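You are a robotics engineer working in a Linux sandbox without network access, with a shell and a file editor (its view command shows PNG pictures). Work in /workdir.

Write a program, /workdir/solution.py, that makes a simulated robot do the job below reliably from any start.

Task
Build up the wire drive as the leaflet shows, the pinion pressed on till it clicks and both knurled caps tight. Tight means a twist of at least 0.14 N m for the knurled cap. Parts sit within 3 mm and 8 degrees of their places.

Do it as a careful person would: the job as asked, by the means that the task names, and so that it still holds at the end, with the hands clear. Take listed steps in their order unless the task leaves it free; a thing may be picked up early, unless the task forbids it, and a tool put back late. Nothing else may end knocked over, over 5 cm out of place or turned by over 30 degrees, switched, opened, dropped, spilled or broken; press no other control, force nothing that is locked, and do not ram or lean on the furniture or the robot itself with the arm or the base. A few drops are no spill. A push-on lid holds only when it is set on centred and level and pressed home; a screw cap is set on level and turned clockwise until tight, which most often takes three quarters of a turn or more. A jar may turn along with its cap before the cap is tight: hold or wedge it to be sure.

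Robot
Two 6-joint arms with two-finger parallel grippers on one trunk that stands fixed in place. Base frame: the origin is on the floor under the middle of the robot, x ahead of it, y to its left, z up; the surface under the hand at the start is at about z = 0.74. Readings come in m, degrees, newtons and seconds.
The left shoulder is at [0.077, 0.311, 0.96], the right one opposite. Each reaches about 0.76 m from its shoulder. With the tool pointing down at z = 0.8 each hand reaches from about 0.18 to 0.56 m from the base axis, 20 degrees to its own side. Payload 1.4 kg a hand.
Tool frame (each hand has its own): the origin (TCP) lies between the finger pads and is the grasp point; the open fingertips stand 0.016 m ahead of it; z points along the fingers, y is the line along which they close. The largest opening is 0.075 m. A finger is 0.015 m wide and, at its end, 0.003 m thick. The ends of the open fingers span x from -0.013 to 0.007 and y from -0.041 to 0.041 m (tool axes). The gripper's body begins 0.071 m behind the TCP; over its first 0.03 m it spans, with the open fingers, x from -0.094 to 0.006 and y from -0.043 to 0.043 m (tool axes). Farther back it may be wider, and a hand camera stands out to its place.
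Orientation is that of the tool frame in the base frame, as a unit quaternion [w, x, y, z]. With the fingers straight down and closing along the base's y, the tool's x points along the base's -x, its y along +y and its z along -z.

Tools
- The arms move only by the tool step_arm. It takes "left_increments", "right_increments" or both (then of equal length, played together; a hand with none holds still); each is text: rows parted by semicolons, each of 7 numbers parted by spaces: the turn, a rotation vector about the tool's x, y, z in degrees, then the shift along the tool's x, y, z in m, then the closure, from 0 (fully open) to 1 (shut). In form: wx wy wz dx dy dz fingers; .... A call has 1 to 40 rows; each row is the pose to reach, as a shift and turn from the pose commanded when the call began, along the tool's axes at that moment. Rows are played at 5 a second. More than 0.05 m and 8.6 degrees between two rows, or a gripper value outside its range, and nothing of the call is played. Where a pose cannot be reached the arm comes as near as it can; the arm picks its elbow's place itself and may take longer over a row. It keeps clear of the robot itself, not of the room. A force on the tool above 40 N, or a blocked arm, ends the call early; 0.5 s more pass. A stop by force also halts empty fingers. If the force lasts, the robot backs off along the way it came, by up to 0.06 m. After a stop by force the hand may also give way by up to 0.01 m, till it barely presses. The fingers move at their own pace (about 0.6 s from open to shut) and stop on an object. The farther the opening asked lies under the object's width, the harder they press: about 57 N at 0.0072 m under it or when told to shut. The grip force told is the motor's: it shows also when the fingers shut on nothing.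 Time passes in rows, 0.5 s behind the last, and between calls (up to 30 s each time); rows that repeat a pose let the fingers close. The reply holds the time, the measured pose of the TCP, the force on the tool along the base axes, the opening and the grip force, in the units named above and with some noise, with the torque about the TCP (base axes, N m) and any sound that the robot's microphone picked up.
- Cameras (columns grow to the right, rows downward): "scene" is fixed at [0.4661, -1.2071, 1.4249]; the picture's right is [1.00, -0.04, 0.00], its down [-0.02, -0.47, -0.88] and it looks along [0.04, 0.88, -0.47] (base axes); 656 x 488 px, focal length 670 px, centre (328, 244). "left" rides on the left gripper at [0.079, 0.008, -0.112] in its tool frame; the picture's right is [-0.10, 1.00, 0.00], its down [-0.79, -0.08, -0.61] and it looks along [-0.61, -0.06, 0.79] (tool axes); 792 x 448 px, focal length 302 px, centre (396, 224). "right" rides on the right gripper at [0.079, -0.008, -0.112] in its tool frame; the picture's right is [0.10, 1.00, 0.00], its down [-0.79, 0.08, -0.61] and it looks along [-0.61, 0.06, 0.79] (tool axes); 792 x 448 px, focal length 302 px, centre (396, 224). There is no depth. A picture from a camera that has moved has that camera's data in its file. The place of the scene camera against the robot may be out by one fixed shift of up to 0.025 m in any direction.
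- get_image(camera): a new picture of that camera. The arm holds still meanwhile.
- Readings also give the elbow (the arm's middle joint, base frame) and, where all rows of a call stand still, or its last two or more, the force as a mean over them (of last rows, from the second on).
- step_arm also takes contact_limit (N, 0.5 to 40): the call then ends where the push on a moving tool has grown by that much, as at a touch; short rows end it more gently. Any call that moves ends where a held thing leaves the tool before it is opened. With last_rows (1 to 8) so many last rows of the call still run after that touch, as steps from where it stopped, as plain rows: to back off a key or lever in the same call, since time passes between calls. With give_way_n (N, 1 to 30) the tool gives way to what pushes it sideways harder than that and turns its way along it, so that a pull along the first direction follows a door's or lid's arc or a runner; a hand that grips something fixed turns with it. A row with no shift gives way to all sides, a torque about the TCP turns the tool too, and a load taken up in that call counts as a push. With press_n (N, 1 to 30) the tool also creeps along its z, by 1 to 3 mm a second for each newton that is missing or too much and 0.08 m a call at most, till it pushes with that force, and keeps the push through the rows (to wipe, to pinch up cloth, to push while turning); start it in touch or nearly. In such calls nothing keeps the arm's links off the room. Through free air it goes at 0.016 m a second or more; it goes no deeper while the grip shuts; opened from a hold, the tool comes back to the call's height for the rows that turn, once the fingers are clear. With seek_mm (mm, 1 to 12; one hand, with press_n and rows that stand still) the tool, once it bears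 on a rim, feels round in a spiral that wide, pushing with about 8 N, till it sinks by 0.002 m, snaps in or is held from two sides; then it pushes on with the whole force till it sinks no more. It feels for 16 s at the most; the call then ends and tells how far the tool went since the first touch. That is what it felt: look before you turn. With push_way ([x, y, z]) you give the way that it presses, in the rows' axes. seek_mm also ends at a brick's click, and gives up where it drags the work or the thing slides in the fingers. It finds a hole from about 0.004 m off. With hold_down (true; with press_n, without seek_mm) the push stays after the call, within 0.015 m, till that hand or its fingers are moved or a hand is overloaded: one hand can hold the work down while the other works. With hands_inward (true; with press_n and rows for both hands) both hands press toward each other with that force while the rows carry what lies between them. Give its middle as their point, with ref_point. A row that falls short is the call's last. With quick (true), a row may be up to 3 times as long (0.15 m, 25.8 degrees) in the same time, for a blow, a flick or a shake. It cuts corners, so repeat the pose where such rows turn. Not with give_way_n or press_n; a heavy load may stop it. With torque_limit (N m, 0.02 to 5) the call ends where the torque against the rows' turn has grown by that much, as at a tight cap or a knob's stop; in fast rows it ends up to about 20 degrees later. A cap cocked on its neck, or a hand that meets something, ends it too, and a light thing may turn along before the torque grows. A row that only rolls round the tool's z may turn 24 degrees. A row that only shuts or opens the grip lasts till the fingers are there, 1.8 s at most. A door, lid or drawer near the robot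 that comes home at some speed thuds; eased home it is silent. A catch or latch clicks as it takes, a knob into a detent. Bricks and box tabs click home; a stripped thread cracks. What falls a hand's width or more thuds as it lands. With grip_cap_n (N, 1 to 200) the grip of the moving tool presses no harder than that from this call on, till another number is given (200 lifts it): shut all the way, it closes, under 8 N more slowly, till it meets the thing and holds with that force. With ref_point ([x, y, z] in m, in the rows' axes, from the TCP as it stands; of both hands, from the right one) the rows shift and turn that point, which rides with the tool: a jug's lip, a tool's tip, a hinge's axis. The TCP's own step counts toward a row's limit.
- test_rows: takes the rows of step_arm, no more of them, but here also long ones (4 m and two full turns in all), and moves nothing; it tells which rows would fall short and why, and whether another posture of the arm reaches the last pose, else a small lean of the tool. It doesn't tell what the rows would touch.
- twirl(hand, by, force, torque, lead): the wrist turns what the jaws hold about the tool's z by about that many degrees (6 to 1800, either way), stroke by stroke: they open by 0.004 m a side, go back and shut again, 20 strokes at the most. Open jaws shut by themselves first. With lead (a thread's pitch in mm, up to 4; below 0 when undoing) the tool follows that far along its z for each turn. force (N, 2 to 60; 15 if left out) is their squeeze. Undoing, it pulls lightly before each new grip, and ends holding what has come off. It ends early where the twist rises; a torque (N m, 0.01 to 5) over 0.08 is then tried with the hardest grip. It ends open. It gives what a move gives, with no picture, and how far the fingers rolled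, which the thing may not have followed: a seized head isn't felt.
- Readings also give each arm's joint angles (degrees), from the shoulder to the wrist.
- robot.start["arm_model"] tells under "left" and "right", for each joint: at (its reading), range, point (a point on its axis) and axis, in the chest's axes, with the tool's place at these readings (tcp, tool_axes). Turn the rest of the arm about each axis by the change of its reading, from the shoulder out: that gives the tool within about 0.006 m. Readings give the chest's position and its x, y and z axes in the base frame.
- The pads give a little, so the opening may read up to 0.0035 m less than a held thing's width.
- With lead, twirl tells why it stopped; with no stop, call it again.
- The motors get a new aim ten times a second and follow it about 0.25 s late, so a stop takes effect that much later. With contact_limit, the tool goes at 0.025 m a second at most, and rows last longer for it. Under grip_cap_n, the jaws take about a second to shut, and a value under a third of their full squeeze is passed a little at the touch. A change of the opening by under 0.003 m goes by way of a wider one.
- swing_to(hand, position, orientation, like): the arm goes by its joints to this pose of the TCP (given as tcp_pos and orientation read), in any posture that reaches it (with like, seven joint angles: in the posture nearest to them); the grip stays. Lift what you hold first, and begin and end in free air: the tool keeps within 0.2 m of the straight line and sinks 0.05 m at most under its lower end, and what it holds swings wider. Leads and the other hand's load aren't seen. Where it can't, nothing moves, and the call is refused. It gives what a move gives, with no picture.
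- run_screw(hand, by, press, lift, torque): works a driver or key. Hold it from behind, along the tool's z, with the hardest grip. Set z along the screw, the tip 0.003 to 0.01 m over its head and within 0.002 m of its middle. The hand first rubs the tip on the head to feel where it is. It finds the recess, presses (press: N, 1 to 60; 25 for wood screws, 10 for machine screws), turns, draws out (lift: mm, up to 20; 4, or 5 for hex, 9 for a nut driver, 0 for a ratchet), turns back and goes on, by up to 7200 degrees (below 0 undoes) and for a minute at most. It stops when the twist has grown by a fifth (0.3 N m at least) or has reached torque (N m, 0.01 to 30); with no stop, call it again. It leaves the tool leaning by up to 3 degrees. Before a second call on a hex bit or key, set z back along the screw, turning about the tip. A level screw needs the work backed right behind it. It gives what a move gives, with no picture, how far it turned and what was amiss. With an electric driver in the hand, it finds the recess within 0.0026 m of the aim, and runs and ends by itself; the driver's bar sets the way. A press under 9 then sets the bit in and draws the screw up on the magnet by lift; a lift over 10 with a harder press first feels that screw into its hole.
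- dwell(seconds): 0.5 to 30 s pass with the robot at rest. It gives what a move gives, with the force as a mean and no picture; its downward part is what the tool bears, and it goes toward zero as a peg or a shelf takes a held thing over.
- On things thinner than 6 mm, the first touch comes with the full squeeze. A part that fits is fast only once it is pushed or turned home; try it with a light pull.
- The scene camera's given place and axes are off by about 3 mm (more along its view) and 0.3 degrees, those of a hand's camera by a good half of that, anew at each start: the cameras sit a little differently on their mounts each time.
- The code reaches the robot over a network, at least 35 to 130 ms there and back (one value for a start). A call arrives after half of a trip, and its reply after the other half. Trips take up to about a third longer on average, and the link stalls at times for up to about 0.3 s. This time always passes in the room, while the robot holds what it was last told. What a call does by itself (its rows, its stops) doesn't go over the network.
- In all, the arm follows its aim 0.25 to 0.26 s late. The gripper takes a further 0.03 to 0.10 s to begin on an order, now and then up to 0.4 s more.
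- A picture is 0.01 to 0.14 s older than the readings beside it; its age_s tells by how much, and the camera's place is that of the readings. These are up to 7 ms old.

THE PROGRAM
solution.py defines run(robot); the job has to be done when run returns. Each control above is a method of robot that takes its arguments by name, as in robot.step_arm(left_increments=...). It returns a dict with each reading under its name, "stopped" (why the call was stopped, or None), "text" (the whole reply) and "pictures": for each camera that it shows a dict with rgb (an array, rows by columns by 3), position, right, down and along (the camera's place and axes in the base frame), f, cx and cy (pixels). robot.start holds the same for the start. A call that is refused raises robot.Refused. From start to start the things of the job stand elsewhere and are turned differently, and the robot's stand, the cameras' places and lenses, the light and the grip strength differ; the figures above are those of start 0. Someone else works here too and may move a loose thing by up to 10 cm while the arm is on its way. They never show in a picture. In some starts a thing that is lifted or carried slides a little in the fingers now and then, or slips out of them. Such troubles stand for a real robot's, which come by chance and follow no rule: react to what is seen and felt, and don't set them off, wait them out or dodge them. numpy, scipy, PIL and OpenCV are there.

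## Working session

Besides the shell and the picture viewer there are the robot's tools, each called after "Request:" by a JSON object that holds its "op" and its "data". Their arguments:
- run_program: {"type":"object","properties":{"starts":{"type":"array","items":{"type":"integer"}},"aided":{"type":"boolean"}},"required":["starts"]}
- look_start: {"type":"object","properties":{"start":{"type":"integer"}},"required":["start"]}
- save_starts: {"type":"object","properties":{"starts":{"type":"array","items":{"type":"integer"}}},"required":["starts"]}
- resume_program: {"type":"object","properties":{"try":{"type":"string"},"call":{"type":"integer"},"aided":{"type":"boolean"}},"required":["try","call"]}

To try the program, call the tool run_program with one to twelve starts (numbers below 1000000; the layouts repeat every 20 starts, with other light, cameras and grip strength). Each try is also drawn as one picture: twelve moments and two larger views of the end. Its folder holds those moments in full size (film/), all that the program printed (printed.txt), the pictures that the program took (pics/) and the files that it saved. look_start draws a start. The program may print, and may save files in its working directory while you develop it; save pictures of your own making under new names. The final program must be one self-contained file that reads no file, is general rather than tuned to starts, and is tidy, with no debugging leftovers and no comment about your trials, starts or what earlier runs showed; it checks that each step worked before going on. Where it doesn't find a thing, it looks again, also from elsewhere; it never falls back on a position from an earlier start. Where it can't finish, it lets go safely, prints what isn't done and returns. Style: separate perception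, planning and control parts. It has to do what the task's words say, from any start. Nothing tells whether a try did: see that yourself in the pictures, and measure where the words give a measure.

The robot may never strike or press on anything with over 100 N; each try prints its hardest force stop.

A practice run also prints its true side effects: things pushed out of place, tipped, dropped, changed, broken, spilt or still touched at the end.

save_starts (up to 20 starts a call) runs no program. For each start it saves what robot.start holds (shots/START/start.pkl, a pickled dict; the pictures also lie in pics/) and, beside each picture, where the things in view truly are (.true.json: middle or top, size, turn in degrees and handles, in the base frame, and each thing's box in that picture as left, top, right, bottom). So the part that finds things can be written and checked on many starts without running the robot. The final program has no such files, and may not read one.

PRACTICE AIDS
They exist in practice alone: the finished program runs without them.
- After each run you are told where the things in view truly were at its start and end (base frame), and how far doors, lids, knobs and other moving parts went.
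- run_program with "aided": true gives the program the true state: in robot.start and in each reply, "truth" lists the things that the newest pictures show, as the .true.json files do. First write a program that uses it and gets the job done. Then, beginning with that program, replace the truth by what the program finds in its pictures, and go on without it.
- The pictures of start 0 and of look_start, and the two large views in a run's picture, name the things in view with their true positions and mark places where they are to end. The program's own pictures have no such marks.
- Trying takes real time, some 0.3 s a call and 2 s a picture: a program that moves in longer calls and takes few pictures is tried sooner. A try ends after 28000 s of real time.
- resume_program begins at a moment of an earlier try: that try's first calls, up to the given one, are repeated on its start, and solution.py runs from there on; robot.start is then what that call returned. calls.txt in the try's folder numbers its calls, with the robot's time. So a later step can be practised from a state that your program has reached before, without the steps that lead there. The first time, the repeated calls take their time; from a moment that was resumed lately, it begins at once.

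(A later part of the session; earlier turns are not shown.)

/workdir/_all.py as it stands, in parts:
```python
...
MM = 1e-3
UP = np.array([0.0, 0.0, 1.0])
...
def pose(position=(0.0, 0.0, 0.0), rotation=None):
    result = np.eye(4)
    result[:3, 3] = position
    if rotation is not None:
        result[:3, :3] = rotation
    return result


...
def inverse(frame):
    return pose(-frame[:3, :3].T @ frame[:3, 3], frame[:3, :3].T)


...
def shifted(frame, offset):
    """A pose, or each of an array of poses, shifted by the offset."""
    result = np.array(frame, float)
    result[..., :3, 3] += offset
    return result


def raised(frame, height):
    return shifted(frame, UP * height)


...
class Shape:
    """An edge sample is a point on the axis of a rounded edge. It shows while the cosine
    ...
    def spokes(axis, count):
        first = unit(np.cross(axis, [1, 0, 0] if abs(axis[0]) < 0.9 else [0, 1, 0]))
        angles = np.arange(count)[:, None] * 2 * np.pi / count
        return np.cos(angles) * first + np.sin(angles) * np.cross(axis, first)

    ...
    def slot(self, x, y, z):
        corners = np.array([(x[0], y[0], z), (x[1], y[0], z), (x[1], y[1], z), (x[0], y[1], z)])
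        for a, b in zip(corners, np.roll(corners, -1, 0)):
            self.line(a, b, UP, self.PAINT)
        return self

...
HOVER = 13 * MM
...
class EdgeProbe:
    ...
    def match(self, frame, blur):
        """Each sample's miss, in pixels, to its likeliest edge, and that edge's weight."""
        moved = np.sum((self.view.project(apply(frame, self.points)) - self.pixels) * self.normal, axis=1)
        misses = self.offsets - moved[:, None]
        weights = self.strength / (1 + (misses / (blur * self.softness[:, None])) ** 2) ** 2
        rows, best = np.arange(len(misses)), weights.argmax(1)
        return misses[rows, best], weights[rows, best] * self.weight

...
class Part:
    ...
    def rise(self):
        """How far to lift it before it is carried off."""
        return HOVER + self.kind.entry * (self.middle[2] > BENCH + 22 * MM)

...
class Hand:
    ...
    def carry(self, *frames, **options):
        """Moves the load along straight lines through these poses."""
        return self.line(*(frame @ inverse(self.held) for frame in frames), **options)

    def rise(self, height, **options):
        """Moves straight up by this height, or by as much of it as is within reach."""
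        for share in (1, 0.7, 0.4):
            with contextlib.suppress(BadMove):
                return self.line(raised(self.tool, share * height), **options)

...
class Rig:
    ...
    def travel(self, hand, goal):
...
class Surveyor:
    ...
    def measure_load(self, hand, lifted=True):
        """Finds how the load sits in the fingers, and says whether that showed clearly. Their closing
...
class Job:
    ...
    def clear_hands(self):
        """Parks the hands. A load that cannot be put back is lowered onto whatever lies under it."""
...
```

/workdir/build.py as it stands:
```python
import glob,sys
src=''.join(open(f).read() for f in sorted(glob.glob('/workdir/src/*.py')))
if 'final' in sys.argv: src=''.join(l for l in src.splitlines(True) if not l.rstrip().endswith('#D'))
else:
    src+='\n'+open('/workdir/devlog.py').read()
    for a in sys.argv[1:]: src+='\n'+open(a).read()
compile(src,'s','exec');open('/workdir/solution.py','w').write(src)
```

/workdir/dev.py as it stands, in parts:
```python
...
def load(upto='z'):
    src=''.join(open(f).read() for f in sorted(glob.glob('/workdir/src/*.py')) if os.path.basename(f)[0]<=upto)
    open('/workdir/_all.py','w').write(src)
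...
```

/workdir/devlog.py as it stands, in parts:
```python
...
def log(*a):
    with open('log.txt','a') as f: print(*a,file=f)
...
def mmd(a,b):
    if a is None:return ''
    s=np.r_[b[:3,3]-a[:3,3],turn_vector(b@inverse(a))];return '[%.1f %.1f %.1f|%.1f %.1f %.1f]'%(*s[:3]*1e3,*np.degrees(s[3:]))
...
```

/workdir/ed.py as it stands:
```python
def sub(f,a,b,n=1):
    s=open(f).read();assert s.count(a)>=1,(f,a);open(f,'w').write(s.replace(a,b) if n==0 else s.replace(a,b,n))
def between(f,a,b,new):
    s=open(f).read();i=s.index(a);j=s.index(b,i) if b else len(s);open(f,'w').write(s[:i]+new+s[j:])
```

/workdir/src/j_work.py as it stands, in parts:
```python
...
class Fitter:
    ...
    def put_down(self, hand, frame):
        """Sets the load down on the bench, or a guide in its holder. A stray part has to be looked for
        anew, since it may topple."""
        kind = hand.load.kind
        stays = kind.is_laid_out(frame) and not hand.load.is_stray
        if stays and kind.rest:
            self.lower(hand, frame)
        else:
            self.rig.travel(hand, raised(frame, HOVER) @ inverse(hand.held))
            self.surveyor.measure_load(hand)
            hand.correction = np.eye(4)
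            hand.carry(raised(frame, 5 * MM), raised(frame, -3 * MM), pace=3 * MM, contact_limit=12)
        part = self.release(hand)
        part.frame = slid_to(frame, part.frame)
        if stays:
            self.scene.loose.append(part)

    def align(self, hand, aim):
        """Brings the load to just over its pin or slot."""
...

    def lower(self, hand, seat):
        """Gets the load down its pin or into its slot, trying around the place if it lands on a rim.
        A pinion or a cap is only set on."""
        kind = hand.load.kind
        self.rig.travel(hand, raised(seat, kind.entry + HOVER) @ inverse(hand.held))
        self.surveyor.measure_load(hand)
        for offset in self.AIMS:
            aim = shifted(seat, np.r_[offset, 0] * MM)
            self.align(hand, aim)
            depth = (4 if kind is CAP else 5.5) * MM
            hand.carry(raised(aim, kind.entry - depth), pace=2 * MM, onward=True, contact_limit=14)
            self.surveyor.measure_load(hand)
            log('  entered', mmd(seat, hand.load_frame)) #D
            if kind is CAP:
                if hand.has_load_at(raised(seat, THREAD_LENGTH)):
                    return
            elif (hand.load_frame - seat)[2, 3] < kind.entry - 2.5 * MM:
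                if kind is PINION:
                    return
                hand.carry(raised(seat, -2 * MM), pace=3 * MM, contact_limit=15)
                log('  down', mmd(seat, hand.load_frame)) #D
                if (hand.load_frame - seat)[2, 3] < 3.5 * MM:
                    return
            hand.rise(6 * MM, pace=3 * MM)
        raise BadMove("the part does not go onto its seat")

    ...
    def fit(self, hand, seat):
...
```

```bash
cd /workdir && n=$(grep -n HOOK runs/058_start204/log.txt | head -1 | cut -d: -f1); sed -n "$n,+62p" runs/058_start204/log.txt | cut -c1-170; grep -n "fingers missed" -B18 runs/058_start215/log.txt | cut -c1-200;  grep "does not go onto" -B110 runs/058_start215/log.txt | grep -E "STEP|entered|down|TROUBLE"| cut -c1-200
```

```text
HOOK inlet pressure arm right [ 117.7 -115.8  -68. ] [-18.5 -57.1   0. ] call 354 t=681 cpu=63
    r rows 20  miss [-0.1  0.8  2.7] F [-0.9 -0.9  0.2] T [-1.  3. -1.] gap 0.1 
  housing 0.86 98 [1.9 -1.1 -0.3|0.1 0.0 -0.1]
  pic 81 call 356 t=693 cpu=63
    r rows 8  miss [-1.9 -0.1  0.8] F [1.  0.7 0.9] T [4. 1. 3.] gap 0.1 
  housing 0.88 87 [-1.5 3.4 3.8|0.1 -0.1 0.0]
  pic 82 call 358 t=695 cpu=64
    r rows 30 {'contact_limit': 20} miss [2.  2.5 1. ] F [3.4 0.8 0.6] T [ 2. -1. -2.] gap 0.1 
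    r rows 7  miss [-0.3 -0.8 -2. ] F [ 2.1  0.2 -0.6] T [-1.  0. -1.] gap 0.1 
    r rows 12  miss [0.8 0.9 0.3] F [-0.8  0.7 -0.2] T [5. 1. 2.] gap 75.2 
  housing 0.73 703 [1.5 1.0 -0.9|-0.3 -0.2 0.2]
  pic 83 call 362 t=707 cpu=64
STEP inlet pressure arm right hold 2 45 30 leans 0 0 yaws -1 -20 from [ 103.5 -162.2  -68. ] to [ -80. -100.  -68.] cost 37 call 362 t=707 cpu=66
    r rows 12  miss [ 0.3 -0.7  2.9] F [-0.5  0.   0.5] T [2. 3. 0.] gap 54.0 
  housing 0.77 593 [1.3 -0.9 -1.3|0.1 0.5 -0.2]
  pic 84 call 364 t=712 cpu=66
  new inlet pressure arm 0.64 [ 116.7 -121.4  -68. ] -2 ['inlet pressure arm']
TROUBLE the part is no longer where it was call 364 t=712 cpu=68
HOOK inlet pressure arm right [ 116.7 -121.4  -68. ] [-18.5 -57.1   0. ] call 364 t=712 cpu=75
    r rows 16  miss [-0.5 -0.4  0.4] F [2.  0.1 0.5] T [-3.  1.  1.] gap 0.1 
  housing 0.89 86 [1.4 -1.8 -0.7|-0.0 -0.1 -0.3]
  pic 85 call 366 t=725 cpu=75
    r rows 8  miss [-1.3  0.2  1.8] F [1.2 0.  0.7] T [-1.  2.  3.] gap 0.1 
  housing 0.81 90 [-2.3 2.2 3.2|0.1 -0.1 0.1]
  pic 86 call 368 t=727 cpu=75
    r rows 32 {'contact_limit': 20} miss [1.3 2.8 2.1] F [ 4.5  0.8 -0.5] T [ 8. -4. -5.] gap 0.1 
    r rows 7  miss [ 0.2  0.5 -3. ] F [ 1.3 -0.2 -1.4] T [ 2. -4. -2.] gap 0.1 
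    r rows 12  miss [ 1.6  1.1 -2.4] F [ 2.   0.1 -0.9] T [-1. -2. -3.] gap 74.9 
  housing 0.72 666 [1.2 1.1 -0.6|-0.2 -0.2 0.1]
  pic 87 call 372 t=739 cpu=76
STEP inlet pressure arm right hold 2 45 30 leans 0 0 yaws -2 -20 from [ 101.9 -167.5  -68. ] to [ -80. -100.  -68.] cost 37 call 372 t=739 cpu=78
    r rows 12  miss [-0.6  0.5  1.3] F [-1.5  0.5  0.1] T [-3.  3. -1.] gap 53.6 
  housing 0.77 590 [1.4 -0.5 -1.2|0.1 0.5 -0.2]
  pic 88 call 374 t=745 cpu=78
  new inlet pressure arm 0.60 [  95.1 -148.3  -68. ] -4 ['inlet pressure arm']
TROUBLE the part is no longer where it was call 374 t=745 cpu=79
STEP inlet pressure arm right hold 2 45 25 leans 0 0 yaws -4 -20 from [  95.1 -148.3  -68. ] to [ -80. -100.  -68.] cost 47 call 374 t=745 cpu=80
    r rows 5  miss [1.1 0.7 1.5] F [ 1.   0.1 -0.8] T [ 3. -1.  2.] gap 47.6 
  housing 0.77 662 [1.5 2.3 -1.1|0.0 0.5 -0.0]
  pic 89 call 376 t=749 cpu=80
  locate 0.81 239 [0.6 3.1 -1.6|-0.2 0.2 -0.0] 
TROUBLE the grip does not suit the part as it lies call 376 t=749 cpu=82
HOOK inlet pressure arm right [  95.7 -145.2  -68. ] [-14.5 -58.2   0. ] call 376 t=749 cpu=88
    r rows 16  miss [ 0.5 -0.8  1.6] F [0.2 0.3 2.2] T [-4.  2.  0.] gap 0.1 
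  housing 0.90 88 [0.3 -2.3 -1.2|0.1 -0.2 -0.3]
  pic 90 call 378 t=760 cpu=88
    r rows 8  miss [-1.4  0.6  1.8] F [-2.4 -0.6 -0.1] T [2. 3. 0.] gap 0.1 
  housing 0.86 122 [0.2 1.5 -1.9|-0.1 -0.4 -0.2]
  pic 91 call 380 t=763 cpu=88
    r rows 34 {'contact_limit': 20} miss [2.4 3.1 1.9] F [-0.7  0.9  2.3] T [ 2.  1. -5.] gap 0.1 
    r rows 7  miss [-0.2 -0.4 -1.9] F [ 3.1 -0.1 -1.1] T [-4.  3. -3.] gap 0.1 
    r rows 15  miss [-0.8  0.9 -2. ] F [ 0.  -0.1 -0.6] T [ 4.  0. -1.] gap 75.0 
  housing 0.78 622 [0.0 1.5 -0.2|-0.0 0.4 0.1]
  pic 92 call 384 t=776 cpu=88
  new inlet pressure arm 0.79 [  58.5 -188.7  -68. ] -25 ['inlet pressure arm']
STEP inlet pressure arm right hold 1 -78 -10 leans 0 0 yaws -25 20 from [  58.5 -188.7  -68. ] to [-140. -160.  -68.] cost 29 call 384 t=776 cpu=91
    r rows 24  miss [-0.5  0.4  1.2] F [0.4 0.3 0. ] T [ 2. -1.  1.] gap 43.7 
  housing 0.76 102 [4.7 -0.8 1.7|-0.0 0.5 -0.3]
  pic 93 call 386 t=784 cpu=91
  locate 0.81 236 [1.0 -0.3 -0.8|0.2 0.3 -0.1] 
    r rows 3  miss [-1.7 -0.3  1.1] F [ 2.4  0.8 -0.4] T [0. 2. 3.] gap 43.7 
  housing 0.72 97 [3.4 -0.1 1.8|0.3 0.3 0.2]
  pic 94 call 388 t=786 cpu=92
166-  pic 34 call 84 t=172 cpu=48
167-EXAMINE pinion [-143.4  197.2  -50.8] 3 [57, 4, 59, 56, 54] [-143.   196.4  -55.6] lean 0.7  call 84 t=172 cpu=53
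168-STEP pinion right hold 0 0 20 leans 0 0 yaws 54 30 from [-143.   196.4  -68. ] to [-14.   0.   0.] cost 4 call 84 t=172 cpu=53
169-    l rows 18  miss [ 0.1  1.  -1.2] F [-0.1 -0.1 -1.4] T [ 2. -2.  3.] gap 75.1 
170-    r rows 27  miss [-3.2  1.5 -0.2] F [ 0.8  2.  -0.1] T [-3. -3.  2.] gap 34.1 
171-    r swing 1  miss [0.2 0.8 0.7] F [-3.6 -4.4  0.1] T [4. 1. 1.] gap 34.1 
172-  housing 0.86 50 [1.3 -0.9 0.8|-0.1 0.2 -0.3]
173-  pic 35 call 88 t=189 cpu=54
174-  locate 0.62 87 [3.4 3.1 0.9|0.1 0.1 0.0] 
175-    r rows 3  miss [-0.6 -1.9  0.4] F [-1.9 -3.1  0. ] T [-3.  1. -3.] gap 34.1 
176-  housing 0.96 21 [0.1 -0.4 1.9|-0.0 -0.1 -0.2]
177-  pic 36 call 90 t=191 cpu=55
178-  locate 0.59 91 [-0.2 1.1 1.0|0.1 -0.0 0.0] 
179-    r rows 7 {'contact_limit': 15} miss [-0.5 -0.9  0. ] F [-2.6 -3.7  0.4] T [ 1. -1. -2.] gap 34.1 
180-  at grip [0.2 0.1 -0.5|-0.3 0.3 -0.1]
181-    r rows 1 {'grip_cap_n': 200} miss [-0.7 -0.3 -0.3] F [1.5 1.5 1.6] T [-7.  3. -1.] gap 25.3 
182-    r rows 1  miss [0.3 0.9 1. ] F [-1.7 -2.9  0.1] T [-2. -1. -1.] gap 34.4 
183-    r rows 6  miss [ 0.3 -0.3 -2.3] F [ 1.   0.2 -1. ] T [ 3. -1. -3.] gap 34.4 
184:TROUBLE the fingers missed the part call 94 t=197 cpu=55
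  entered [1.4 -1.6 7.4|-0.9 -0.8 -0.3]
  entered [0.4 -0.3 6.6|-0.5 -0.3 -0.0]
  entered [2.0 -1.7 7.5|-1.0 -0.3 -0.3]
  entered [1.0 -1.3 7.4|-1.3 -0.7 -0.5]
  entered [0.5 -2.2 7.4|-0.6 -0.8 -0.2]
  entered [-1.1 -1.3 7.6|-0.7 -0.9 -0.4]
  entered [4.3 -0.8 7.6|-0.3 -0.6 -0.2]
TROUBLE the part does not go onto its seat call 295 t=460 cpu=93
```

```bash
cd /workdir && n=$(grep -n "does not go onto" runs/058_start215/log.txt | cut -d: -f1); sed -n "$((n-150)),$((n+60))p" runs/058_start215/log.txt | grep -v -E "housing" | cut -c1-150 | awk 'NR<52 || NR>135'
```

```text
  pic 76 call 222 t=380 cpu=83
  inspect 0.86 0.86 119 [0.2 -0.3 0.4|-0.1 -0.0 -0.0] [0.3 -0.4 0.3|-0.2 -0.1 -0.0] 
STEP blue wire guide right hold 0 0 35 leans 0 0 yaws -1 0 from [ -30.4 -245.5  -50.5] to [18.8 92.   0. ] cost 10 call 222 t=380 cpu=83
    l rows 25  miss [ 0.7 -0.2 -0.5] F [-1.8 -1.4 -1. ] T [ 0. -1. -1.] gap 50.7 
    r rows 14  miss [-0.5 -2.7  0.1] F [-1.1 -0.1  0.5] T [1. 1. 0.] gap 35.5 
  pic 77 call 225 t=390 cpu=84
  locate 0.86 55 [-1.6 -0.1 -0.2|-0.0 0.0 4.2] 
    r rows 3  miss [-0.4 -0.8  0.4] F [ 1.8 -1.1  0.4] T [4. 5. 3.] gap 35.5 
  pic 78 call 227 t=393 cpu=85
  locate 0.90 67 [-0.8 -0.3 0.6|-0.1 -0.0 1.5] 
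    r rows 6 {'contact_limit': 15} miss [-0.6 -1.9  0.1] F [-1.6 -0.3  1.1] T [1. 2. 0.] gap 35.5 
  at grip [-0.5 -1.3 -0.3|-0.3 -0.0 -0.4]
    r rows 1 {'grip_cap_n': 200} miss [ 1.5 -2.   0.3] F [-1.1  0.3  1.8] T [-4.  2. -1.] gap 19.2 
  pic 79 call 230 t=396 cpu=86
  held 51 0.86 [0.1 0.1 -0.1|0.1 -0.1 -0.0] 0.92  
    r rows 5 {'contact_limit': 25} miss [-0.1 -2.1 -2.5] F [-0.3  0.  -1.4] T [-1.  1. -4.] gap 19.2 
    r rows 19  miss [-1.4 -0.8 -1.1] F [0.7 0.9 1. ] T [-2.  7. -4.] gap 19.2 
  pic 80 call 233 t=402 cpu=86
  held 65 0.91 [-0.6 0.1 -0.2|0.1 0.2 0.0] 0.92  0.92  
    r rows 4  miss [-1.  -1.3 -2.3] F [1.4 1.1 0.4] T [-1. -1. -2.] gap 19.2 
  pic 81 call 235 t=404 cpu=87
  held 67 0.87 [-0.2 0.1 0.0|-0.1 0.1 0.0] 0.87  0.87  
  aligned [-1.2 -1.6 9.3|-0.5 0.1 -0.1]
    r rows 1  miss [ 0.5 -0.4 -1. ] F [-3.5 -2.4 -0.8] T [ 1.  2. -3.] gap 19.2 
  aligned [1.4 0.8 11.6|0.1 -0.4 0.0]
    r rows 1  miss [-0.1 -1.2 -3.3] F [1.6 1.6 0.5] T [-3.  1.  0.] gap 19.2 
  aligned [-0.5 -1.1 7.8|-0.3 0.1 -0.1]
    r rows 1  miss [ 0.3 -1.1 -2.8] F [-2.3 -1.4 -1.2] T [ 0.  3. -4.] gap 19.2 
    r rows 5 {'contact_limit': 14} miss [ 0.9 -1.   0.2] F [0.2 0.1 1.6] T [-1. -5. -3.] gap 19.2 
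  pic 82 call 240 t=409 cpu=87
  held 57 0.90 [-0.0 -0.1 0.1|-0.1 -0.0 0.0] 0.90  0.90  
  entered [1.0 -0.0 5.6|-0.3 -0.3 -0.0]
    r rows 3  miss [ 1.2  0.3 -0.7] F [-3.  -3.6 -1.1] T [ 7.  0. -2.] gap 19.2 
    r rows 4  miss [-0.8 -1.9 -2.5] F [2.5 1.1 0.6] T [ 1.  0. -1.] gap 19.2 
  pic 83 call 243 t=412 cpu=87
  held 63 0.87 [-0.1 0.0 -0.0|0.0 0.0 -0.0] 0.87  0.87  
  aligned [-0.3 -3.6 7.8|-0.9 0.3 -0.3]
    r rows 1  miss [ 0.8 -1.5 -2.5] F [ 2.4  2.8 -0.1] T [1. 2. 1.] gap 19.2 
  aligned [1.4 -0.5 10.5|-0.6 -0.0 -0.1]
    r rows 1  miss [ 0.6 -2.5 -4.6] F [3.3 3.4 0.8] T [1. 3. 0.] gap 19.2 
  aligned [-0.1 -1.7 7.7|-0.7 0.2 -0.1]
    r rows 1  miss [ 1.  -1.8 -3.4] F [-0.3 -0.5 -1.1] T [-2.  0. -2.] gap 19.2 
    r rows 5 {'contact_limit': 14} miss [ 1.3 -2.8  1.7] F [1.8 1.1 6.3] T [-7.  8. -6.] gap 19.2 
  pic 84 call 248 t=416 cpu=88
  held 59 0.85 [0.0 -0.0 0.0|-0.0 -0.1 0.0] 0.92  0.86  
  entered [1.4 -1.6 7.4|-0.9 -0.8 -0.3]
    r rows 3  miss [ 2.1 -0.2 -0.7] F [-3.8 -3.5  0.2] T [ 4. -2. -4.] gap 19.2 
    r rows 4  miss [-0.1 -2.4 -3.2] F [3.1 2.5 1.8] T [-2.  5. -1.] gap 19.2 
  pic 85 call 251 t=419 cpu=88
  held 59 0.87 [0.1 0.0 0.0|-0.0 -0.1 -0.0] 0.87  0.88  
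  aligned [-0.8 -2.0 7.6|-0.8 0.2 0.0]
  pic 98 call 300 t=468 cpu=94
  held 67 0.92 [-0.1 0.0 -0.0|-0.1 -0.1 0.1] 0.92  0.92  
  aligned [0.6 -0.4 11.5|-0.1 -0.2 0.0]
    r rows 5 {'contact_limit': 14} miss [-0.2 -1.4  6.2] F [-2.6 -0.4  4.1] T [-1.  2.  3.] gap 18.9 stopped in row 5 (right hand): LIMIT
  pic 99 call 302 t=470 cpu=94
  held 60 0.91 [-0.1 0.0 0.0|0.0 0.1 0.1] 0.92  0.92  
  entered [-0.1 0.0 7.1|-0.1 -0.2 0.1]
    r rows 3  miss [ 0.3 -1.  -3.3] F [-0.5 -0.4 -0.9] T [ 2. -2.  2.] gap 18.9 
    r rows 3  miss [ 0.3 -0.8 -1. ] F [-1.2  0.6  1.6] T [-1. -2.  1.] gap 18.9 
  pic 100 call 305 t=473 cpu=94
  held 68 0.92 [0.1 -0.0 0.0|-0.0 -0.1 0.1] 0.92  0.92  
  aligned [-0.4 -1.0 11.0|-0.3 0.0 0.3]
    r rows 1  miss [-0.2 -1.2 -1.9] F [-2.9  0.4  0.9] T [ 2. -1.  5.] gap 18.9 
  aligned [-0.6 -0.6 9.7|-0.1 0.1 0.1]
    r rows 1  miss [ 0.1 -1.6 -1.8] F [-2.4 -0.2  1.7] T [ 5.  0. -3.] gap 18.9 
  aligned [0.2 -0.6 10.0|-0.1 0.1 0.1]
    r rows 5 {'contact_limit': 14} miss [-0.5 -1.3  4.2] F [-3.2  0.5  3.4] T [2. 3. 6.] gap 18.9 stopped in row 5 (right hand): LIMIT
  pic 101 call 309 t=477 cpu=95
  held 60 0.92 [-0.1 0.0 -0.0|0.0 0.1 0.0] 0.92  0.92  
  entered [-0.6 -0.7 7.5|-0.2 0.4 0.0]
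    r rows 3  miss [ 0.7 -1.  -2.9] F [ 1.1  0.2 -1.3] T [ 1. -3.  4.] gap 18.9 
    r rows 3  miss [-0.6 -1.6  0.1] F [-0.7 -0.6  2. ] T [-1.  0.  2.] gap 18.9 
  pic 102 call 312 t=479 cpu=95
  held 68 0.92 [0.1 -0.0 0.0|0.0 -0.1 0.0] 0.93  0.93  
  aligned [-1.2 -1.5 12.1|-0.3 0.1 0.1]
    r rows 1  miss [-1.7 -1.5 -1.2] F [-1.5  0.1  0.3] T [ 2.  1. -1.] gap 18.9 
  aligned [-1.6 -0.1 9.6|-0.3 0.3 0.3]
    r rows 1  miss [-0.9 -1.4 -0.5] F [-1.5 -0.5  0.9] T [0. 3. 2.] gap 18.9 
  aligned [0.5 -0.4 10.8|-0.2 0.0 0.2]
    r rows 5 {'contact_limit': 14} miss [-0.7 -1.1  5.4] F [-1.5  0.3  6. ] T [6. 9. 2.] gap 18.9 stopped in row 5 (right hand): LIMIT
  pic 103 call 316 t=483 cpu=95
  held 60 0.91 [-0.1 0.0 -0.0|0.1 0.1 0.0] 0.92  0.92  
  entered [-0.9 -0.9 7.2|-0.2 0.3 0.1]
    r rows 3  miss [ 0.2 -0.4 -1.3] F [-0.9  0.3 -1.5] T [ 0. -2.  3.] gap 18.9 
    r rows 4  miss [-1.1 -1.3 -1.6] F [ 1.8 -0.3 -1. ] T [0. 2. 5.] gap 18.9 
  pic 104 call 319 t=486 cpu=96
  held 69 0.92 [0.1 0.0 0.0|-0.0 -0.1 0.1] 0.93  0.92  
  aligned [-1.0 -1.6 9.8|-0.5 0.1 -0.1]
    r rows 1  miss [-0.  -1.2 -1.3] F [-0.1 -0.6 -0.5] T [-1.  3.  3.] gap 18.9 
  aligned [0.9 -0.6 10.8|-0.4 -0.1 -0.0]
    r rows 1  miss [ 0.7 -1.8 -0.6] F [-0.5  0.   0. ] T [ 2. -2. -1.] gap 18.9 
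  aligned [0.8 -1.0 10.7|-0.4 -0.1 -0.0]
    r rows 1  miss [-0.3 -0.8 -0.9] F [0.  0.3 0.8] T [0. 3. 2.] gap 18.9 
    r rows 5 {'contact_limit': 14} miss [ 4.3 -1.9  4.8] F [-3.   0.7  7.5] T [3. 9. 2.] gap 18.9 
  pic 105 call 324 t=490 cpu=96
  held 68 0.90 [-0.0 -0.0 0.0|-0.1 -0.1 0.1] 0.91  0.90  
```

```bash
cd /workdir && n=$(grep -n "does not go onto" runs/058_start215/log.txt | cut -d: -f1); sed -n "$((n)),$((n+170))p" runs/058_start215/log.txt | grep -E "STEP|entered|down|inspect" | cut -c1-150; cat > t51.py <<'E'
import re,glob,collections,numpy as np
R=collections.defaultdict(list)
for f in sorted(glob.glob('runs/04[0-37]_*/log.txt')+glob.glob('runs/05[28]_*/log.txt')):
    cur=None
    for l in open(f):
        if l.startswith('STEP'):
            m=re.match(r'STEP (.*?) (left|right) hold (\d+) (\S+) (\S+)',l);cur=[f[5:17],m[2],m[5],[]];R[m[1]].append(cur)
        if l.startswith('TROUBLE'): cur=None
        if l.startswith('  entered') and cur: cur[3].append([float(x) for x in re.split(r'[ |]',l.strip()[9:-1])])
for k,v in R.items():
    print(k,collections.Counter(len(c[3]) for c in v if c[3]))
for k in ('blue wire guide','brass wire guide'):
    for c in R[k]:
        if len(c[3])>1: print(k,c[:3],[e[:3] for e in c[3]])
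E
python t51.py; sed -n 30,193p src/h_hand.py
```

```text
  entered [-0.1 0.0 7.1|-0.1 -0.2 0.1]
  entered [-0.6 -0.7 7.5|-0.2 0.4 0.0]
  entered [-0.9 -0.9 7.2|-0.2 0.3 0.1]
  entered [6.3 -1.0 8.5|-0.6 -1.5 0.2]
  entered [-0.9 -0.6 7.4|-0.5 0.2 -0.2]
  entered [6.2 -3.9 9.3|-0.7 -1.6 0.0]
  entered [-2.5 -1.2 2.9|-0.5 0.2 -0.2]
  down [-1.5 -2.0 0.5|-0.3 0.4 -0.2]
STEP blue wire guide right hold 1 0 35 leans 0 0 yaws -2 0 from [ -31.1 -248.4  -50.5] to [18.8 92.   0. ] cost 11 call 348 t=515 cpu=98
  entered [0.4 -0.0 2.5|-0.1 0.0 0.1]
  down [-0.2 1.4 0.4|-0.0 0.1 0.2]
  inspect 0.93 0.96 57 [0.4 0.3 0.5|0.1 0.2 -0.7] [-0.4 0.4 0.4|0.3 3.8 -0.4] 
STEP brass wire guide right hold 1 0 20 leans 0 0 yaws 2 0 from [ -30.3 -187.8  -50.5] to [18.8  0.   0. ] cost 10 call 371 t=540 cpu=102
pinion Counter({1: 37, 2: 5, 3: 1, 5: 1})
drive gear Counter({1: 85, 2: 2, 3: 1})
feed roll Counter({1: 77, 2: 8, 3: 3, 8: 1})
blue wire guide Counter({1: 35, 2: 5, 3: 3, 8: 2, 7: 1})
brass wire guide Counter({1: 39, 2: 4})
knurled cap Counter({1: 75, 2: 7, 3: 4, 8: 1})
inlet pressure arm Counter({1: 44, 2: 4, 3: 1})
outlet pressure arm Counter({1: 45, 2: 2, 5: 1})
tensioner Counter({1: 72, 2: 9, 4: 2, 3: 1, 8: 1})
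blue wire guide ['041_start108', 'right', '35'] [[0.9, 0.7, 7.2], [0.2, -0.2, 0.5]]
blue wire guide ['041_start124', 'right', '40'] [[0.3, 0.2, 6.4], [-0.5, -0.4, 4.5]]
blue wire guide ['042_start110', 'right', '35'] [[0.3, -0.4, 7.0], [0.4, -0.4, 6.9], [-0.4, -0.2, 0.5]]
blue wire guide ['042_start115', 'right', '35'] [[1.5, 0.2, 7.1], [-0.2, -0.1, 2.0]]
blue wire guide ['042_start123', 'right', '35'] [[0.3, -0.4, 6.8], [0.5, 0.4, 6.8], [-0.0, -0.1, 2.8]]
blue wire guide ['043_start138', 'right', '35'] [[0.8, 0.6, 7.2], [0.3, 0.6, 7.1], [-0.7, -0.2, 5.2], [0.3, 0.8, 7.3], [-0.3, 0.5, 7.0], [-0.3, -0.7, 7.4], [-1.4, -0.2, 5.1], [4.7, 1.4, 8.2]]
blue wire guide ['043_start138', 'right', '35'] [[1.6, 1.0, 8.2], [-0.6, -0.3, 1.9]]
blue wire guide ['043_start154', 'right', '35'] [[-0.1, -0.0, 5.0], [1.8, -0.1, 7.7], [-0.4, 0.1, 4.0]]
blue wire guide ['052_start184', 'right', '40'] [[1.3, 3.2, 7.8], [-0.5, -0.3, 5.3], [-0.4, 0.4, 6.9], [3.8, 1.4, 8.0], [3.3, 2.8, 8.0], [0.1, -0.9, 7.4], [-1.2, 0.3, 4.1]]
blue wire guide ['052_start190', 'right', '35'] [[0.3, -0.0, 5.7], [0.1, 0.1, 4.2]]
blue wire guide ['058_start215', 'right', '35'] [[1.0, -0.0, 5.6], [1.4, -1.6, 7.4], [0.4, -0.3, 6.6], [2.0, -1.7, 7.5], [1.0, -1.3, 7.4], [0.5, -2.2, 7.4], [-1.1, -1.3, 7.6], [4.3, -0.8, 7.6]]
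brass wire guide ['041_start108', 'right', '25'] [[0.4, 0.1, 6.8], [0.2, -0.2, 3.2]]
brass wire guide ['042_start109', 'right', '25'] [[-0.2, -0.2, 4.8], [-0.2, -0.1, 3.6]]
brass wire guide ['043_start146', 'right', '20'] [[0.6, 1.6, 7.8], [-0.3, -0.4, 0.5]]
brass wire guide ['052_start190', 'right', '20'] [[-1.3, 0.3, 6.9], [0.5, 0.4, 3.9]]
class Hand:
    """`reading` and `command` are the tool's poses as the robot has them; `tool` is its true pose in
    the housing's frame, with the `correction` from the last picture. `held` is the pose of the
    `load` in the tool's frame."""

    ROW_TURN, MOST_ROWS = 7.5, 40

    def __init__(self, robot, side, calibration):
        self.robot, self.side, self.calibration = robot, side, calibration
        self.chain = calibration.chains[side]
        self.opening, self.load, self.hold, self.held, self.partner = FULL_OPENING, None, None, None, None
        self.note(robot.start)
        self.command, self.is_anchored, self.correction = self.reading, False, np.eye(4)
        picture = robot.start["pictures"][side]
        self.stated_mount = self.mount = inverse(self.reading) @ camera_pose(picture)
        self.fingers_found = False
        self.find_fingers(picture)

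    def note(self, reply):
        w, x, y, z = reply[self.side + "_orientation"]
        self.angles = np.radians(reply[self.side + "_joint angles"])[Chain.USED]
        self.note_pose(pose(reply[self.side + "_tcp_pos"], Rotation.from_quat([x, y, z, w]).as_matrix()))
        self.force = np.array(reply[self.side + "_force"]) #D
        self.gap, self.torque = reply[self.side + "_finger_gap"], reply[self.side + "_wrist_torque"]
        self.stopped, self.text = reply["stopped"], reply["text"]

    def note_pose(self, reading):
        self.reading = reading
        self.angles = self.chain.solve([reading], self.angles)[0][0]

    @property
    def tool(self):
        return self.correction @ self.calibration.tools(self.side, self.angles)

    @property
    def load_frame(self):
        return self.tool @ self.held

    def has_load_at(self, frame):
        """Whether the load is seen at this place; the camera judges direction better than distance."""
        offset, ray = (self.load_frame - frame)[:3, 3], unit((frame - self.tool @ self.mount)[:3, 3])
        return np.linalg.norm(np.cross(offset, ray)) < 0.9 * MM and abs(offset @ ray) < 3.2 * MM

    def burden(self):
        """What the hand holds, as a list of (shape, pose)."""
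        return [(self.load.kind.shape, self.load_frame)] if self.load else []

    def cloud(self):
        carried_along = [apply(self.held, self.load.kind.shape.cloud)] if self.load else []
        return np.vstack([hand_cloud(max(self.gap, self.opening))] + carried_along)

    def find_fingers(self, picture):
        """Corrects the camera's place on the gripper by where the fingers show in its picture."""
        doubt = carried(spread(1.5, 0.05), inverse(self.stated_mount))
        fit = search_shape(View(picture, self.stated_mount), finger_pair(self.gap), [np.eye(4)], doubt)
        log('fingers %.2f' % fit.score, mmd(np.eye(4), fit.frame)) #D
        if fit.score > 0.7:
            self.mount, self.fingers_found = inverse(fit.frame) @ self.stated_mount, True

    def photograph(self):
        picture = self.robot.get_image(camera=self.side)["pictures"][self.side]
        self.note_pose(camera_pose(picture) @ inverse(self.stated_mount))
        if not self.fingers_found and self.opening == FULL_OPENING:
            self.find_fingers(picture)
        return picture

    def view_of(self, picture, things=(), tool=None):
        """A picture of this hand's camera, with the hand and these (shape, pose) as its screens."""
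        tool = self.tool if tool is None else tool
        screens = fingers_at(tool, self.gap) + [(PALM, tool)] + list(things)
        return View(picture, tool @ self.mount, [(shape, frame, 1.2 * MM) for shape, frame in screens])

    def send(self, control, path, **arguments):
        """Calls a control that leads the commanded pose along the path; tells whether it got to the end."""
        try:
            reply = control(**arguments)
        except self.robot.Refused as refusal:
            self.command, self.is_anchored = self.reading, False
            raise NoPath(f"the robot refused a move: {refusal}") from refusal
        self.note(reply)
        self.partner.note(reply)
        log('   ', self.side[0], 'rows' if 'hand' not in arguments else 'swing', len(path) - 1, {k: v for k, v in arguments.items() if np.ndim(v) == 0 and not isinstance(v, str)} or '', 'miss', mm(self.reading[:3, 3] - path[-1][:3, 3]), 'F', self.force, 'T', np.array(self.torque) * 100, 'gap %.1f' % (self.gap * 1e3), extra(self)) #D
        if not self.stopped:
            self.command = path[-1]
        elif "row's line" in self.stopped:
            passed = [blend(a, b, share) for a, b in zip(path, path[1:]) for share in np.linspace(0, 1, 9)]
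            self.command = min(passed, key=lambda frame: np.dot(distance_between(frame, self.reading), (1, MM)))
        else:
            self.command, self.partner.is_anchored = self.reading, False
        if self.stopped or distance_between(self.command, self.reading)[0] > 8 * MM:
            self.is_anchored = False
        if self.load and not self.opening and (self.gap < self.hold.width / 3 or "left the tool" in self.text):
            self.load = None
            raise Trouble("the part slipped out of the fingers")
        return not self.stopped

    def play(self, readings, **options):
        """Sends the arm through these poses, one a row, and tells whether it got to the end."""
        closure = np.clip(1 - self.opening / FULL_OPENING, 0, 1)
        for first in range(0, len(readings), self.MOST_ROWS):
            path = [self.command] + readings[first:first + self.MOST_ROWS]
            steps = [step_between(self.command, reading) for reading in path[1:]]
            rows = ";".join(" ".join(f"{v:.5f}" for v in (*np.degrees(s[3:]), *s[:3], closure)) for s in steps)
            if not self.send(self.robot.step_arm, path, **{self.side + "_increments": rows}, **options):
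                return False
        return True

    def anchor(self):
        """Rows are steps from the commanded pose, which no reading tells and a stop leaves in doubt.
        This sets it anew; the hand must be in free air."""
        if not self.is_anchored and self.chain.room(self.angles) > 10:
            x, y, z, w = Rotation.from_matrix(self.command[:3, :3]).as_quat()
            like = np.zeros(7)
            like[Chain.USED] = np.degrees(self.angles)
            self.is_anchored = True
            with contextlib.suppress(NoPath):
                self.send(self.robot.swing_to, [self.command] * 2, hand=self.side, like=like.tolist(),
                          position=self.command[:3, 3].tolist(), orientation=[w, x, y, z])

    def follow(self, postures, pace=35 * MM):
        """Moves through free air along straight lines in joint space, easing in and out."""
        self.anchor()
        corners = np.vstack([self.angles, postures])
        fine = np.vstack([np.linspace(a, b, 20, endpoint=False) for a, b in zip(corners, corners[1:])] + [corners[-1]])
        tools = self.chain.tool(fine)
        moves = np.array([distance_between(a, b) for a, b in zip(tools, tools[1:])])
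        progress = np.r_[0, np.cumsum(np.maximum(moves[:, 0] / pace, moves[:, 1] / self.ROW_TURN))]
        lengths = np.r_[0.4, np.ones(int(np.ceil(progress[-1]))), 0.45, 0.15, 0.0]
        marks = np.cumsum(lengths) / lengths.sum() * progress[-1]
        rows = self.chain.tool(np.transpose([np.interp(marks, progress, joint) for joint in fine.T]))
        if not self.play(list(rows)):
            raise BadMove("the arm met something on its way")
        self.anchor()
        if distance_between(rows[-1], self.reading)[0] > 14 * MM:
            self.command = self.reading
            raise NoPath("the arm fell short of its aim")

    def line(self, *targets, pace=8 * MM, turn_pace=5.0, onward=False, **options):
        """Moves the tool along straight lines through these true poses. Going `onward`, the way that
        it came, it will trail its command much as it does now, and aims off for that."""
        lead = onward * 0.8 * (self.command - self.reading)[:3, 3]
        postures, reached = self.calibration.readings_for(self.side, inverse(self.correction) @ targets, self.angles)
        if not reached.all():
            raise BadMove("a pose is out of reach")
        corners, rows = [self.command] + [shifted(tool, lead) for tool in self.chain.tool(postures)], []
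        for start, end in zip(corners, corners[1:]):
            count = 1 + int(np.max(np.divide(distance_between(start, end), (pace, turn_pace))))
            rows += [blend(start, end, (k + 1) / count) for k in range(count)]
        return self.play(rows, **options)

    def reach(self, *targets, closely=True, **options):
        """Like line, but makes up for ending a little off, and tells whether the tool got there."""
        self.line(*targets, **options)
        log('  at grip', mmd(targets[-1], self.tool)) #D
        for slack, onward in (((1.8 if closely else 3.0) * MM, True), (3.0 * MM, False)):
            if slack < distance_between(self.tool, targets[-1])[0] < 5.5 * MM:
                self.line(targets[-1], onward=onward, contact_limit=10)
                log('  at grip', mmd(targets[-1], self.tool)) #D
        return distance_between(self.tool, targets[-1])[0] < 3.5 * MM

    def carry(self, *frames, **options):
        """Moves the load along straight lines through these poses."""
        return self.line(*(frame @ inverse(self.held) for frame in frames), **options)
```

```bash
cd /workdir && cat > exp_rock.py <<'E'
def experiment(job,hand):
    F=job.fitter;kind=hand.load.kind;seat=pose(np.array((18.8,92,0))*MM)
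    for i in range(16):
        job.rig.travel(hand, raised(seat, kind.entry + HOVER) @ inverse(hand.held))
        aim=shifted(seat,np.r_[[(0,0),(0,0),(0.8,0),(0,0.8)][i//2%4],0]*MM)
        F.align(hand,aim)
        hand.carry(raised(aim, kind.entry - 5.5*MM), pace=2 * MM, onward=True, contact_limit=14)
        log('X entered',i,mmd(seat,hand.load_frame),bool(hand.stopped))
        if (hand.load_frame - seat)[2, 3] > kind.entry - 2.5 * MM:
            low=raised(seat,kind.entry-(3 if i%2 else 4.5)*MM)
            hand.carry(*[shifted(low,r*MM*s) for r in (2,3.5) for s in Shape.spokes(UP,8)],low,pace=3*MM)
            log('X   rocked',mmd(seat,hand.load_frame),hand.force)
        if (hand.load_frame - seat)[2, 3] < kind.entry - 1.2 * MM:
            hand.carry(raised(seat, -2 * MM), pace=3 * MM, contact_limit=15)
            log('X   down',mmd(seat,hand.load_frame))
        hand.rise(16*MM,pace=3*MM)
E
python res.py 058_start215 80 exp_rock.py
```

```text
resume 058_start215 call 233
```

Request:
{"op": "resume_program", "data": {"try": "058_start215", "call": 233}}

```text
start 215: the program ran to its end; ended at 592 s after 146 calls; force stops 0; side effects: drive in guide is still touched; picture: runs/059_start215/film.png
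truly, at the start (base frame, m): brass wire guide middle [0.49, -0.235, 0.766], turned -90.0 degrees; blue wire guide middle [0.49, -0.295, 0.766], turned -90.0 degrees; drive gear middle [0.548, 0.178, 0.751], turned -80.0 degrees; feed roll middle [0.441, 0.089, 0.746], turned -109.0 degrees; inlet pressure arm middle [0.645, -0.157, 0.756], turned -95.0 degrees; tensioner middle [0.413, -0.371, 0.751], turned 151.0 degrees; drive gear middle [0.41, 0.238, 0.751], turned -64.0 degrees; feed roll middle [0.646, 0.226, 0.746], turned -122.0 degrees; outlet pressure arm middle [0.612, -0.273, 0.756], turned -104.0 degrees; tensioner middle [0.527, -0.417, 0.751], turned 175.0 degrees; motor pinion middle [0.455, 0.144, 0.75], turned -100.0 degrees; knurled cap middle [0.554, 0.246, 0.748], turned -82.0 degrees; knurled cap middle [0.501, 0.282, 0.748], turned -125.0 degrees
truly, at the end (base frame, m): brass wire guide middle [0.49, -0.235, 0.766], turned -90.0 degrees; blue wire guide middle [0.541, 0.042, 0.83], turned -90.0 degrees; drive gear middle [0.52, -0.082, 0.819], turned -107.0 degrees; feed roll middle [0.519, -0.018, 0.823], turned -119.0 degrees; inlet pressure arm middle [0.645, -0.157, 0.756], turned -95.0 degrees; tensioner middle [0.413, -0.371, 0.751], turned 151.0 degrees; drive gear middle [0.52, -0.018, 0.819], turned -84.0 degrees; feed roll middle [0.52, -0.083, 0.823], turned -152.0 degrees; outlet pressure arm middle [0.612, -0.273, 0.756], turned -104.0 degrees; tensioner middle [0.527, -0.417, 0.751], turned 175.0 degrees; motor pinion middle [0.506, -0.05, 0.819], turned 33.0 degrees; knurled cap middle [0.554, 0.246, 0.748], turned -82.0 degrees; knurled cap middle [0.501, 0.282, 0.748], turned -125.0 degrees; leaflet middle [0.861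, -0.019, 0.873], turned -109.0 degrees
```

```bash
cd /workdir && grep -E "^X|Error" runs/059_start215/log.txt
```

```text
X entered 0 [1.4 -0.5 4.8|-0.2 -0.1 -0.1] False
X   rocked [0.5 0.7 -0.2|0.4 0.1 0.2] [1.9 2.3 2.8]
X   down [0.9 -0.3 -1.2|0.2 -0.2 -0.1]
X entered 1 [1.2 -2.8 5.1|-0.7 -0.7 -0.4] False
X   rocked [1.2 -0.0 0.3|-0.1 0.1 -0.1] [3.8 3.2 1. ]
X   down [1.6 -1.0 -1.4|-0.2 -0.4 -0.2]
X entered 2 [0.4 0.2 5.0|-0.5 -0.0 -0.1] False
X   rocked [0.1 1.2 -0.5|0.3 0.1 0.2] [3.3 2.5 0.7]
X   down [0.4 0.8 -2.0|0.3 -0.3 0.1]
X entered 3 [0.2 -0.1 2.8|-0.1 -0.4 -0.0] False
X   down [0.6 -0.9 -1.4|-0.0 -0.4 -0.1]
X entered 4 [1.6 -0.3 3.3|-0.2 0.1 -0.0] False
X   down [1.5 -0.4 -0.7|0.0 -0.3 -0.1]
X entered 5 [1.8 -1.3 5.8|-0.5 -0.5 -0.1] False
X   rocked [0.7 -0.3 0.7|0.1 0.2 0.1] [3.3 2.1 0.5]
X   down [1.1 -0.5 -0.7|-0.0 -0.3 0.0]
X entered 6 [0.7 0.0 2.1|-0.6 -0.0 0.0] False
X   down [0.7 -0.6 -0.9|-0.4 -0.3 0.1]
X entered 7 [-0.0 0.2 1.7|-0.5 -0.2 0.2] False
X   down [1.0 -0.8 -1.3|-0.4 -0.4 0.1]
X entered 8 [0.1 -0.5 2.0|-0.3 -0.2 0.1] False
X   down [0.9 -0.8 -0.4|-0.2 -0.3 -0.0]
X entered 9 [1.2 -1.1 4.4|-0.5 -0.5 -0.2] False
X   down [1.0 -1.8 -1.6|-0.4 -0.5 -0.2]
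X entered 10 [0.7 -0.2 5.3|-0.4 -0.6 0.0] False
X   rocked [0.7 0.3 0.7|0.2 0.0 0.2] [2.4 2.9 2. ]
X   down [1.1 -0.6 -0.3|-0.1 -0.5 -0.0]
X entered 11 [0.9 -0.5 5.4|-0.5 -0.6 -0.1] False
X   rocked [-0.1 0.1 0.5|0.1 0.1 0.1] [3.4 3.3 1.1]
X   down [0.8 -0.9 -1.2|-0.1 -0.2 -0.1]
X entered 12 [1.7 -1.5 5.6|-0.4 -0.8 -0.3] False
X   rocked [1.0 -0.4 0.3|0.2 -0.1 -0.0] [2.  1.9 1.3]
X   down [1.5 -1.5 -0.6|0.2 -0.3 -0.1]
X entered 13 [1.9 -1.2 6.3|-0.6 -0.8 -0.4] False
X   rocked [0.9 -0.3 1.0|0.2 -0.2 -0.1] [2.8 3.7 1.5]
X   down [1.4 -0.8 -0.5|0.1 -0.2 -0.2]
X entered 14 [-0.8 1.1 3.2|-0.1 0.1 0.2] False
X   down [1.0 -0.7 -0.8|-0.2 -0.2 -0.1]
X entered 15 [-0.3 0.8 1.1|-0.3 -0.1 -0.0] False
X   down [1.0 -0.7 -0.9|-0.2 -0.2 -0.1]
```

```bash
cd /workdir && grep -n "rock" src/*.py; cat > /tmp/e.py <<'E'
from ed import sub
f='src/j_work.py'
sub(f,'''    def lower(self, hand, seat):
''','''    def rock_in(self, hand, aim):
        """Leads a guide round under a light push, so that its foot finds the slot."""
        low = raised(aim, hand.load.kind.entry - 4 * MM)
        circles = [shifted(low, radius * MM * way) for radius in (2, 3.5) for way in Shape.spokes(UP, 8)]
        hand.carry(*circles, low, pace=3 * MM)
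        log('  rocked', mmd(aim, hand.load_frame)) #D

    def lower(self, hand, seat):
''')
sub(f,'''            hand.carry(raised(aim, kind.entry - depth), pace=2 * MM, onward=True, contact_limit=14)
            self.surveyor.measure_load(hand)
''','''            hand.carry(raised(aim, kind.entry - depth), pace=2 * MM, onward=True, contact_limit=14)
            if kind.rest and not has_entered():
                self.rock_in(hand, aim)
            self.surveyor.measure_load(hand)
''')
sub(f,'''            elif (hand.load_frame - seat)[2, 3] < kind.entry - 2.5 * MM:
''','''            elif has_entered():
''')
sub(f,'''        kind = hand.load.kind
        self.rig.travel(hand, raised(seat, kind.entry + HOVER) @ inverse(hand.held))
''','''        kind = hand.load.kind

        def has_entered():
            return (hand.load_frame - seat)[2, 3] < kind.entry - 2.5 * MM

        self.rig.travel(hand, raised(seat, kind.entry + HOVER) @ inverse(hand.held))
''')
E
grep -q rock_in src/j_work.py || PYTHONPATH=. python /tmp/e.py
grep -n "def rock_in" -A42 src/j_work.py
grep -n -A16 "STEP brass" runs/058_start215/log.txt | grep -E "STEP|pic"; grep -n -A26 "STEP brass" runs/058_start215/log.txt | tail -10 | cut -c1-120
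```

```text
128:    def rock_in(self, hand, aim):
129-        """Leads a guide round under a light push, so that its foot finds the slot."""
130-        low = raised(aim, hand.load.kind.entry - 4 * MM)
131-        circles = [shifted(low, radius * MM * way) for radius in (2, 3.5) for way in Shape.spokes(UP, 8)]
132-        hand.carry(*circles, low, pace=3 * MM)
133-        log('  rocked', mmd(aim, hand.load_frame)) #D
134-
135-    def lower(self, hand, seat):
136-        """Gets the load down its pin or into its slot, trying around the place if it lands on a rim.
137-        A pinion or a cap is only set on."""
138-        kind = hand.load.kind
139-
140-        def has_entered():
141-            return (hand.load_frame - seat)[2, 3] < kind.entry - 2.5 * MM
142-
143-        self.rig.travel(hand, raised(seat, kind.entry + HOVER) @ inverse(hand.held))
144-        self.surveyor.measure_load(hand)
145-        for offset in self.AIMS:
146-            aim = shifted(seat, np.r_[offset, 0] * MM)
147-            self.align(hand, aim)
148-            depth = (4 if kind is CAP else 5.5) * MM
149-            hand.carry(raised(aim, kind.entry - depth), pace=2 * MM, onward=True, contact_limit=14)
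150-            if kind.rest and not has_entered():
151-                self.rock_in(hand, aim)
152-            self.surveyor.measure_load(hand)
153-            log('  entered', mmd(seat, hand.load_frame)) #D
154-            if kind is CAP:
155-                if hand.has_load_at(raised(seat, THREAD_LENGTH)):
156-                    return
157-            elif has_entered():
158-                if kind is PINION:
159-                    return
160-                hand.carry(raised(seat, -2 * MM), pace=3 * MM, contact_limit=15)
161-                log('  down', mmd(seat, hand.load_frame)) #D
162-                if (hand.load_frame - seat)[2, 3] < 3.5 * MM:
163-                    return
164-            hand.rise(6 * MM, pace=3 * MM)
165-        raise BadMove("the part does not go onto its seat")
166-
167-    def press_home(self, hand, seat):
168-        """Presses harder step by step till the load clicks."""
169-        for depth in (2, 5, 8, 11, 14):
170-            hand.carry(raised(seat, -depth * MM), pace=2 * MM, contact_limit=30)
729:STEP brass wire guide right hold 1 0 20 leans 0 0 yaws 2 0 from [ -30.3 -187.8  -50.5] to [18.8  0.   0. ] cost 10 call 371 t=540 cpu=102
732-  pic 119 call 373 t=544 cpu=102
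736-  pic 120 call 375 t=547 cpu=103
744-  pic 121 call 379 t=551 cpu=104
746-    r rows 4 {'contact_limit': 25} miss [-0.8  0.3 -2.4] F [ 0.4 -0.4 -1.9] T [ 0. -1. -2.] gap 21.0 
747-    r rows 14  miss [-2.   0.2  1.8] F [-2.1 -2.1 -0.6] T [1. 2. 1.] gap 20.9 
748-  housing 0.76 1184 [0.1 -0.4 -0.3|0.1 0.0 0.1]
749-  pic 122 call 382 t=556 cpu=104
750-  held 77 0.84 [-0.4 -0.1 0.3|-0.0 0.3 -0.0] 0.86  0.85  
751-    r rows 4  miss [-2.  -0.   0.8] F [ 0.6  0.5 -0.4] T [1. 0. 0.] gap 20.9 
752-  housing 0.76 1191 [0.2 -1.0 -0.0|0.1 -0.0 0.0]
753-  pic 123 call 384 t=558 cpu=104
754-  held 77 0.84 [-0.2 -0.1 0.2|-0.0 0.2 -0.0] 0.85  0.85  
755-  aligned [-2.2 0.6 12.3|-0.1 0.9 0.3]
```

```bash
cd /workdir && cat > exp_rock.py <<'E'
def experiment(job,hand):
    F=job.fitter;kind=hand.load.kind;seat=pose(np.array((18.8,0,0))*MM);A=F.AIMS
    for i,o in enumerate([(1.3,0),(-1.3,0),(0,1.3),(0,-1.3),(2.5,0),(-2.5,0),(1,1),(-1,-1)]):
        F.AIMS=(o,)+A;log('X try',o)
        F.lower(hand,seat)
        hand.rise(20*MM,pace=3*MM)
    for o in [(1.3,0),(0,1.3),(-1.3,-1)]:
        F.AIMS=(o,)+A;log('X holder',o)
        F.lower(hand,job.scene.holders[kind])
        hand.rise(20*MM,pace=3*MM)
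    F.AIMS=A;F.fit(hand,seat);job.clear_hands()
E
python res.py 058_start215 122 exp_rock.py
```

```text
resume 058_start215 call 382
```

Request:
{"op": "resume_program", "data": {"try": "058_start215", "call": 382}}

```text
start 215: the program ran to its end; ended at 804 s after 208 calls; force stops 0; side effects: none; picture: runs/060_start215/film.png
truly, at the start (base frame, m): brass wire guide middle [0.49, -0.235, 0.766], turned -90.0 degrees; blue wire guide middle [0.49, -0.295, 0.766], turned -90.0 degrees; drive gear middle [0.548, 0.178, 0.751], turned -80.0 degrees; feed roll middle [0.441, 0.089, 0.746], turned -109.0 degrees; inlet pressure arm middle [0.645, -0.157, 0.756], turned -95.0 degrees; tensioner middle [0.413, -0.371, 0.751], turned 151.0 degrees; drive gear middle [0.41, 0.238, 0.751], turned -64.0 degrees; feed roll middle [0.646, 0.226, 0.746], turned -122.0 degrees; outlet pressure arm middle [0.612, -0.273, 0.756], turned -104.0 degrees; tensioner middle [0.527, -0.417, 0.751], turned 175.0 degrees; motor pinion middle [0.455, 0.144, 0.75], turned -100.0 degrees; knurled cap middle [0.554, 0.246, 0.748], turned -82.0 degrees; knurled cap middle [0.501, 0.282, 0.748], turned -125.0 degrees
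truly, at the end (base frame, m): brass wire guide middle [0.539, -0.05, 0.817], turned -90.0 degrees; blue wire guide middle [0.539, 0.042, 0.817], turned -90.0 degrees; drive gear middle [0.52, -0.082, 0.819], turned -107.0 degrees; feed roll middle [0.519, -0.018, 0.823], turned -119.0 degrees; inlet pressure arm middle [0.645, -0.157, 0.756], turned -95.0 degrees; tensioner middle [0.413, -0.371, 0.751], turned 151.0 degrees; drive gear middle [0.52, -0.018, 0.819], turned -84.0 degrees; feed roll middle [0.52, -0.083, 0.823], turned -152.0 degrees; outlet pressure arm middle [0.612, -0.273, 0.756], turned -104.0 degrees; tensioner middle [0.527, -0.417, 0.751], turned 175.0 degrees; motor pinion middle [0.506, -0.05, 0.819], turned 33.0 degrees; knurled cap middle [0.554, 0.246, 0.748], turned -82.0 degrees; knurled cap middle [0.501, 0.282, 0.748], turned -125.0 degrees
```

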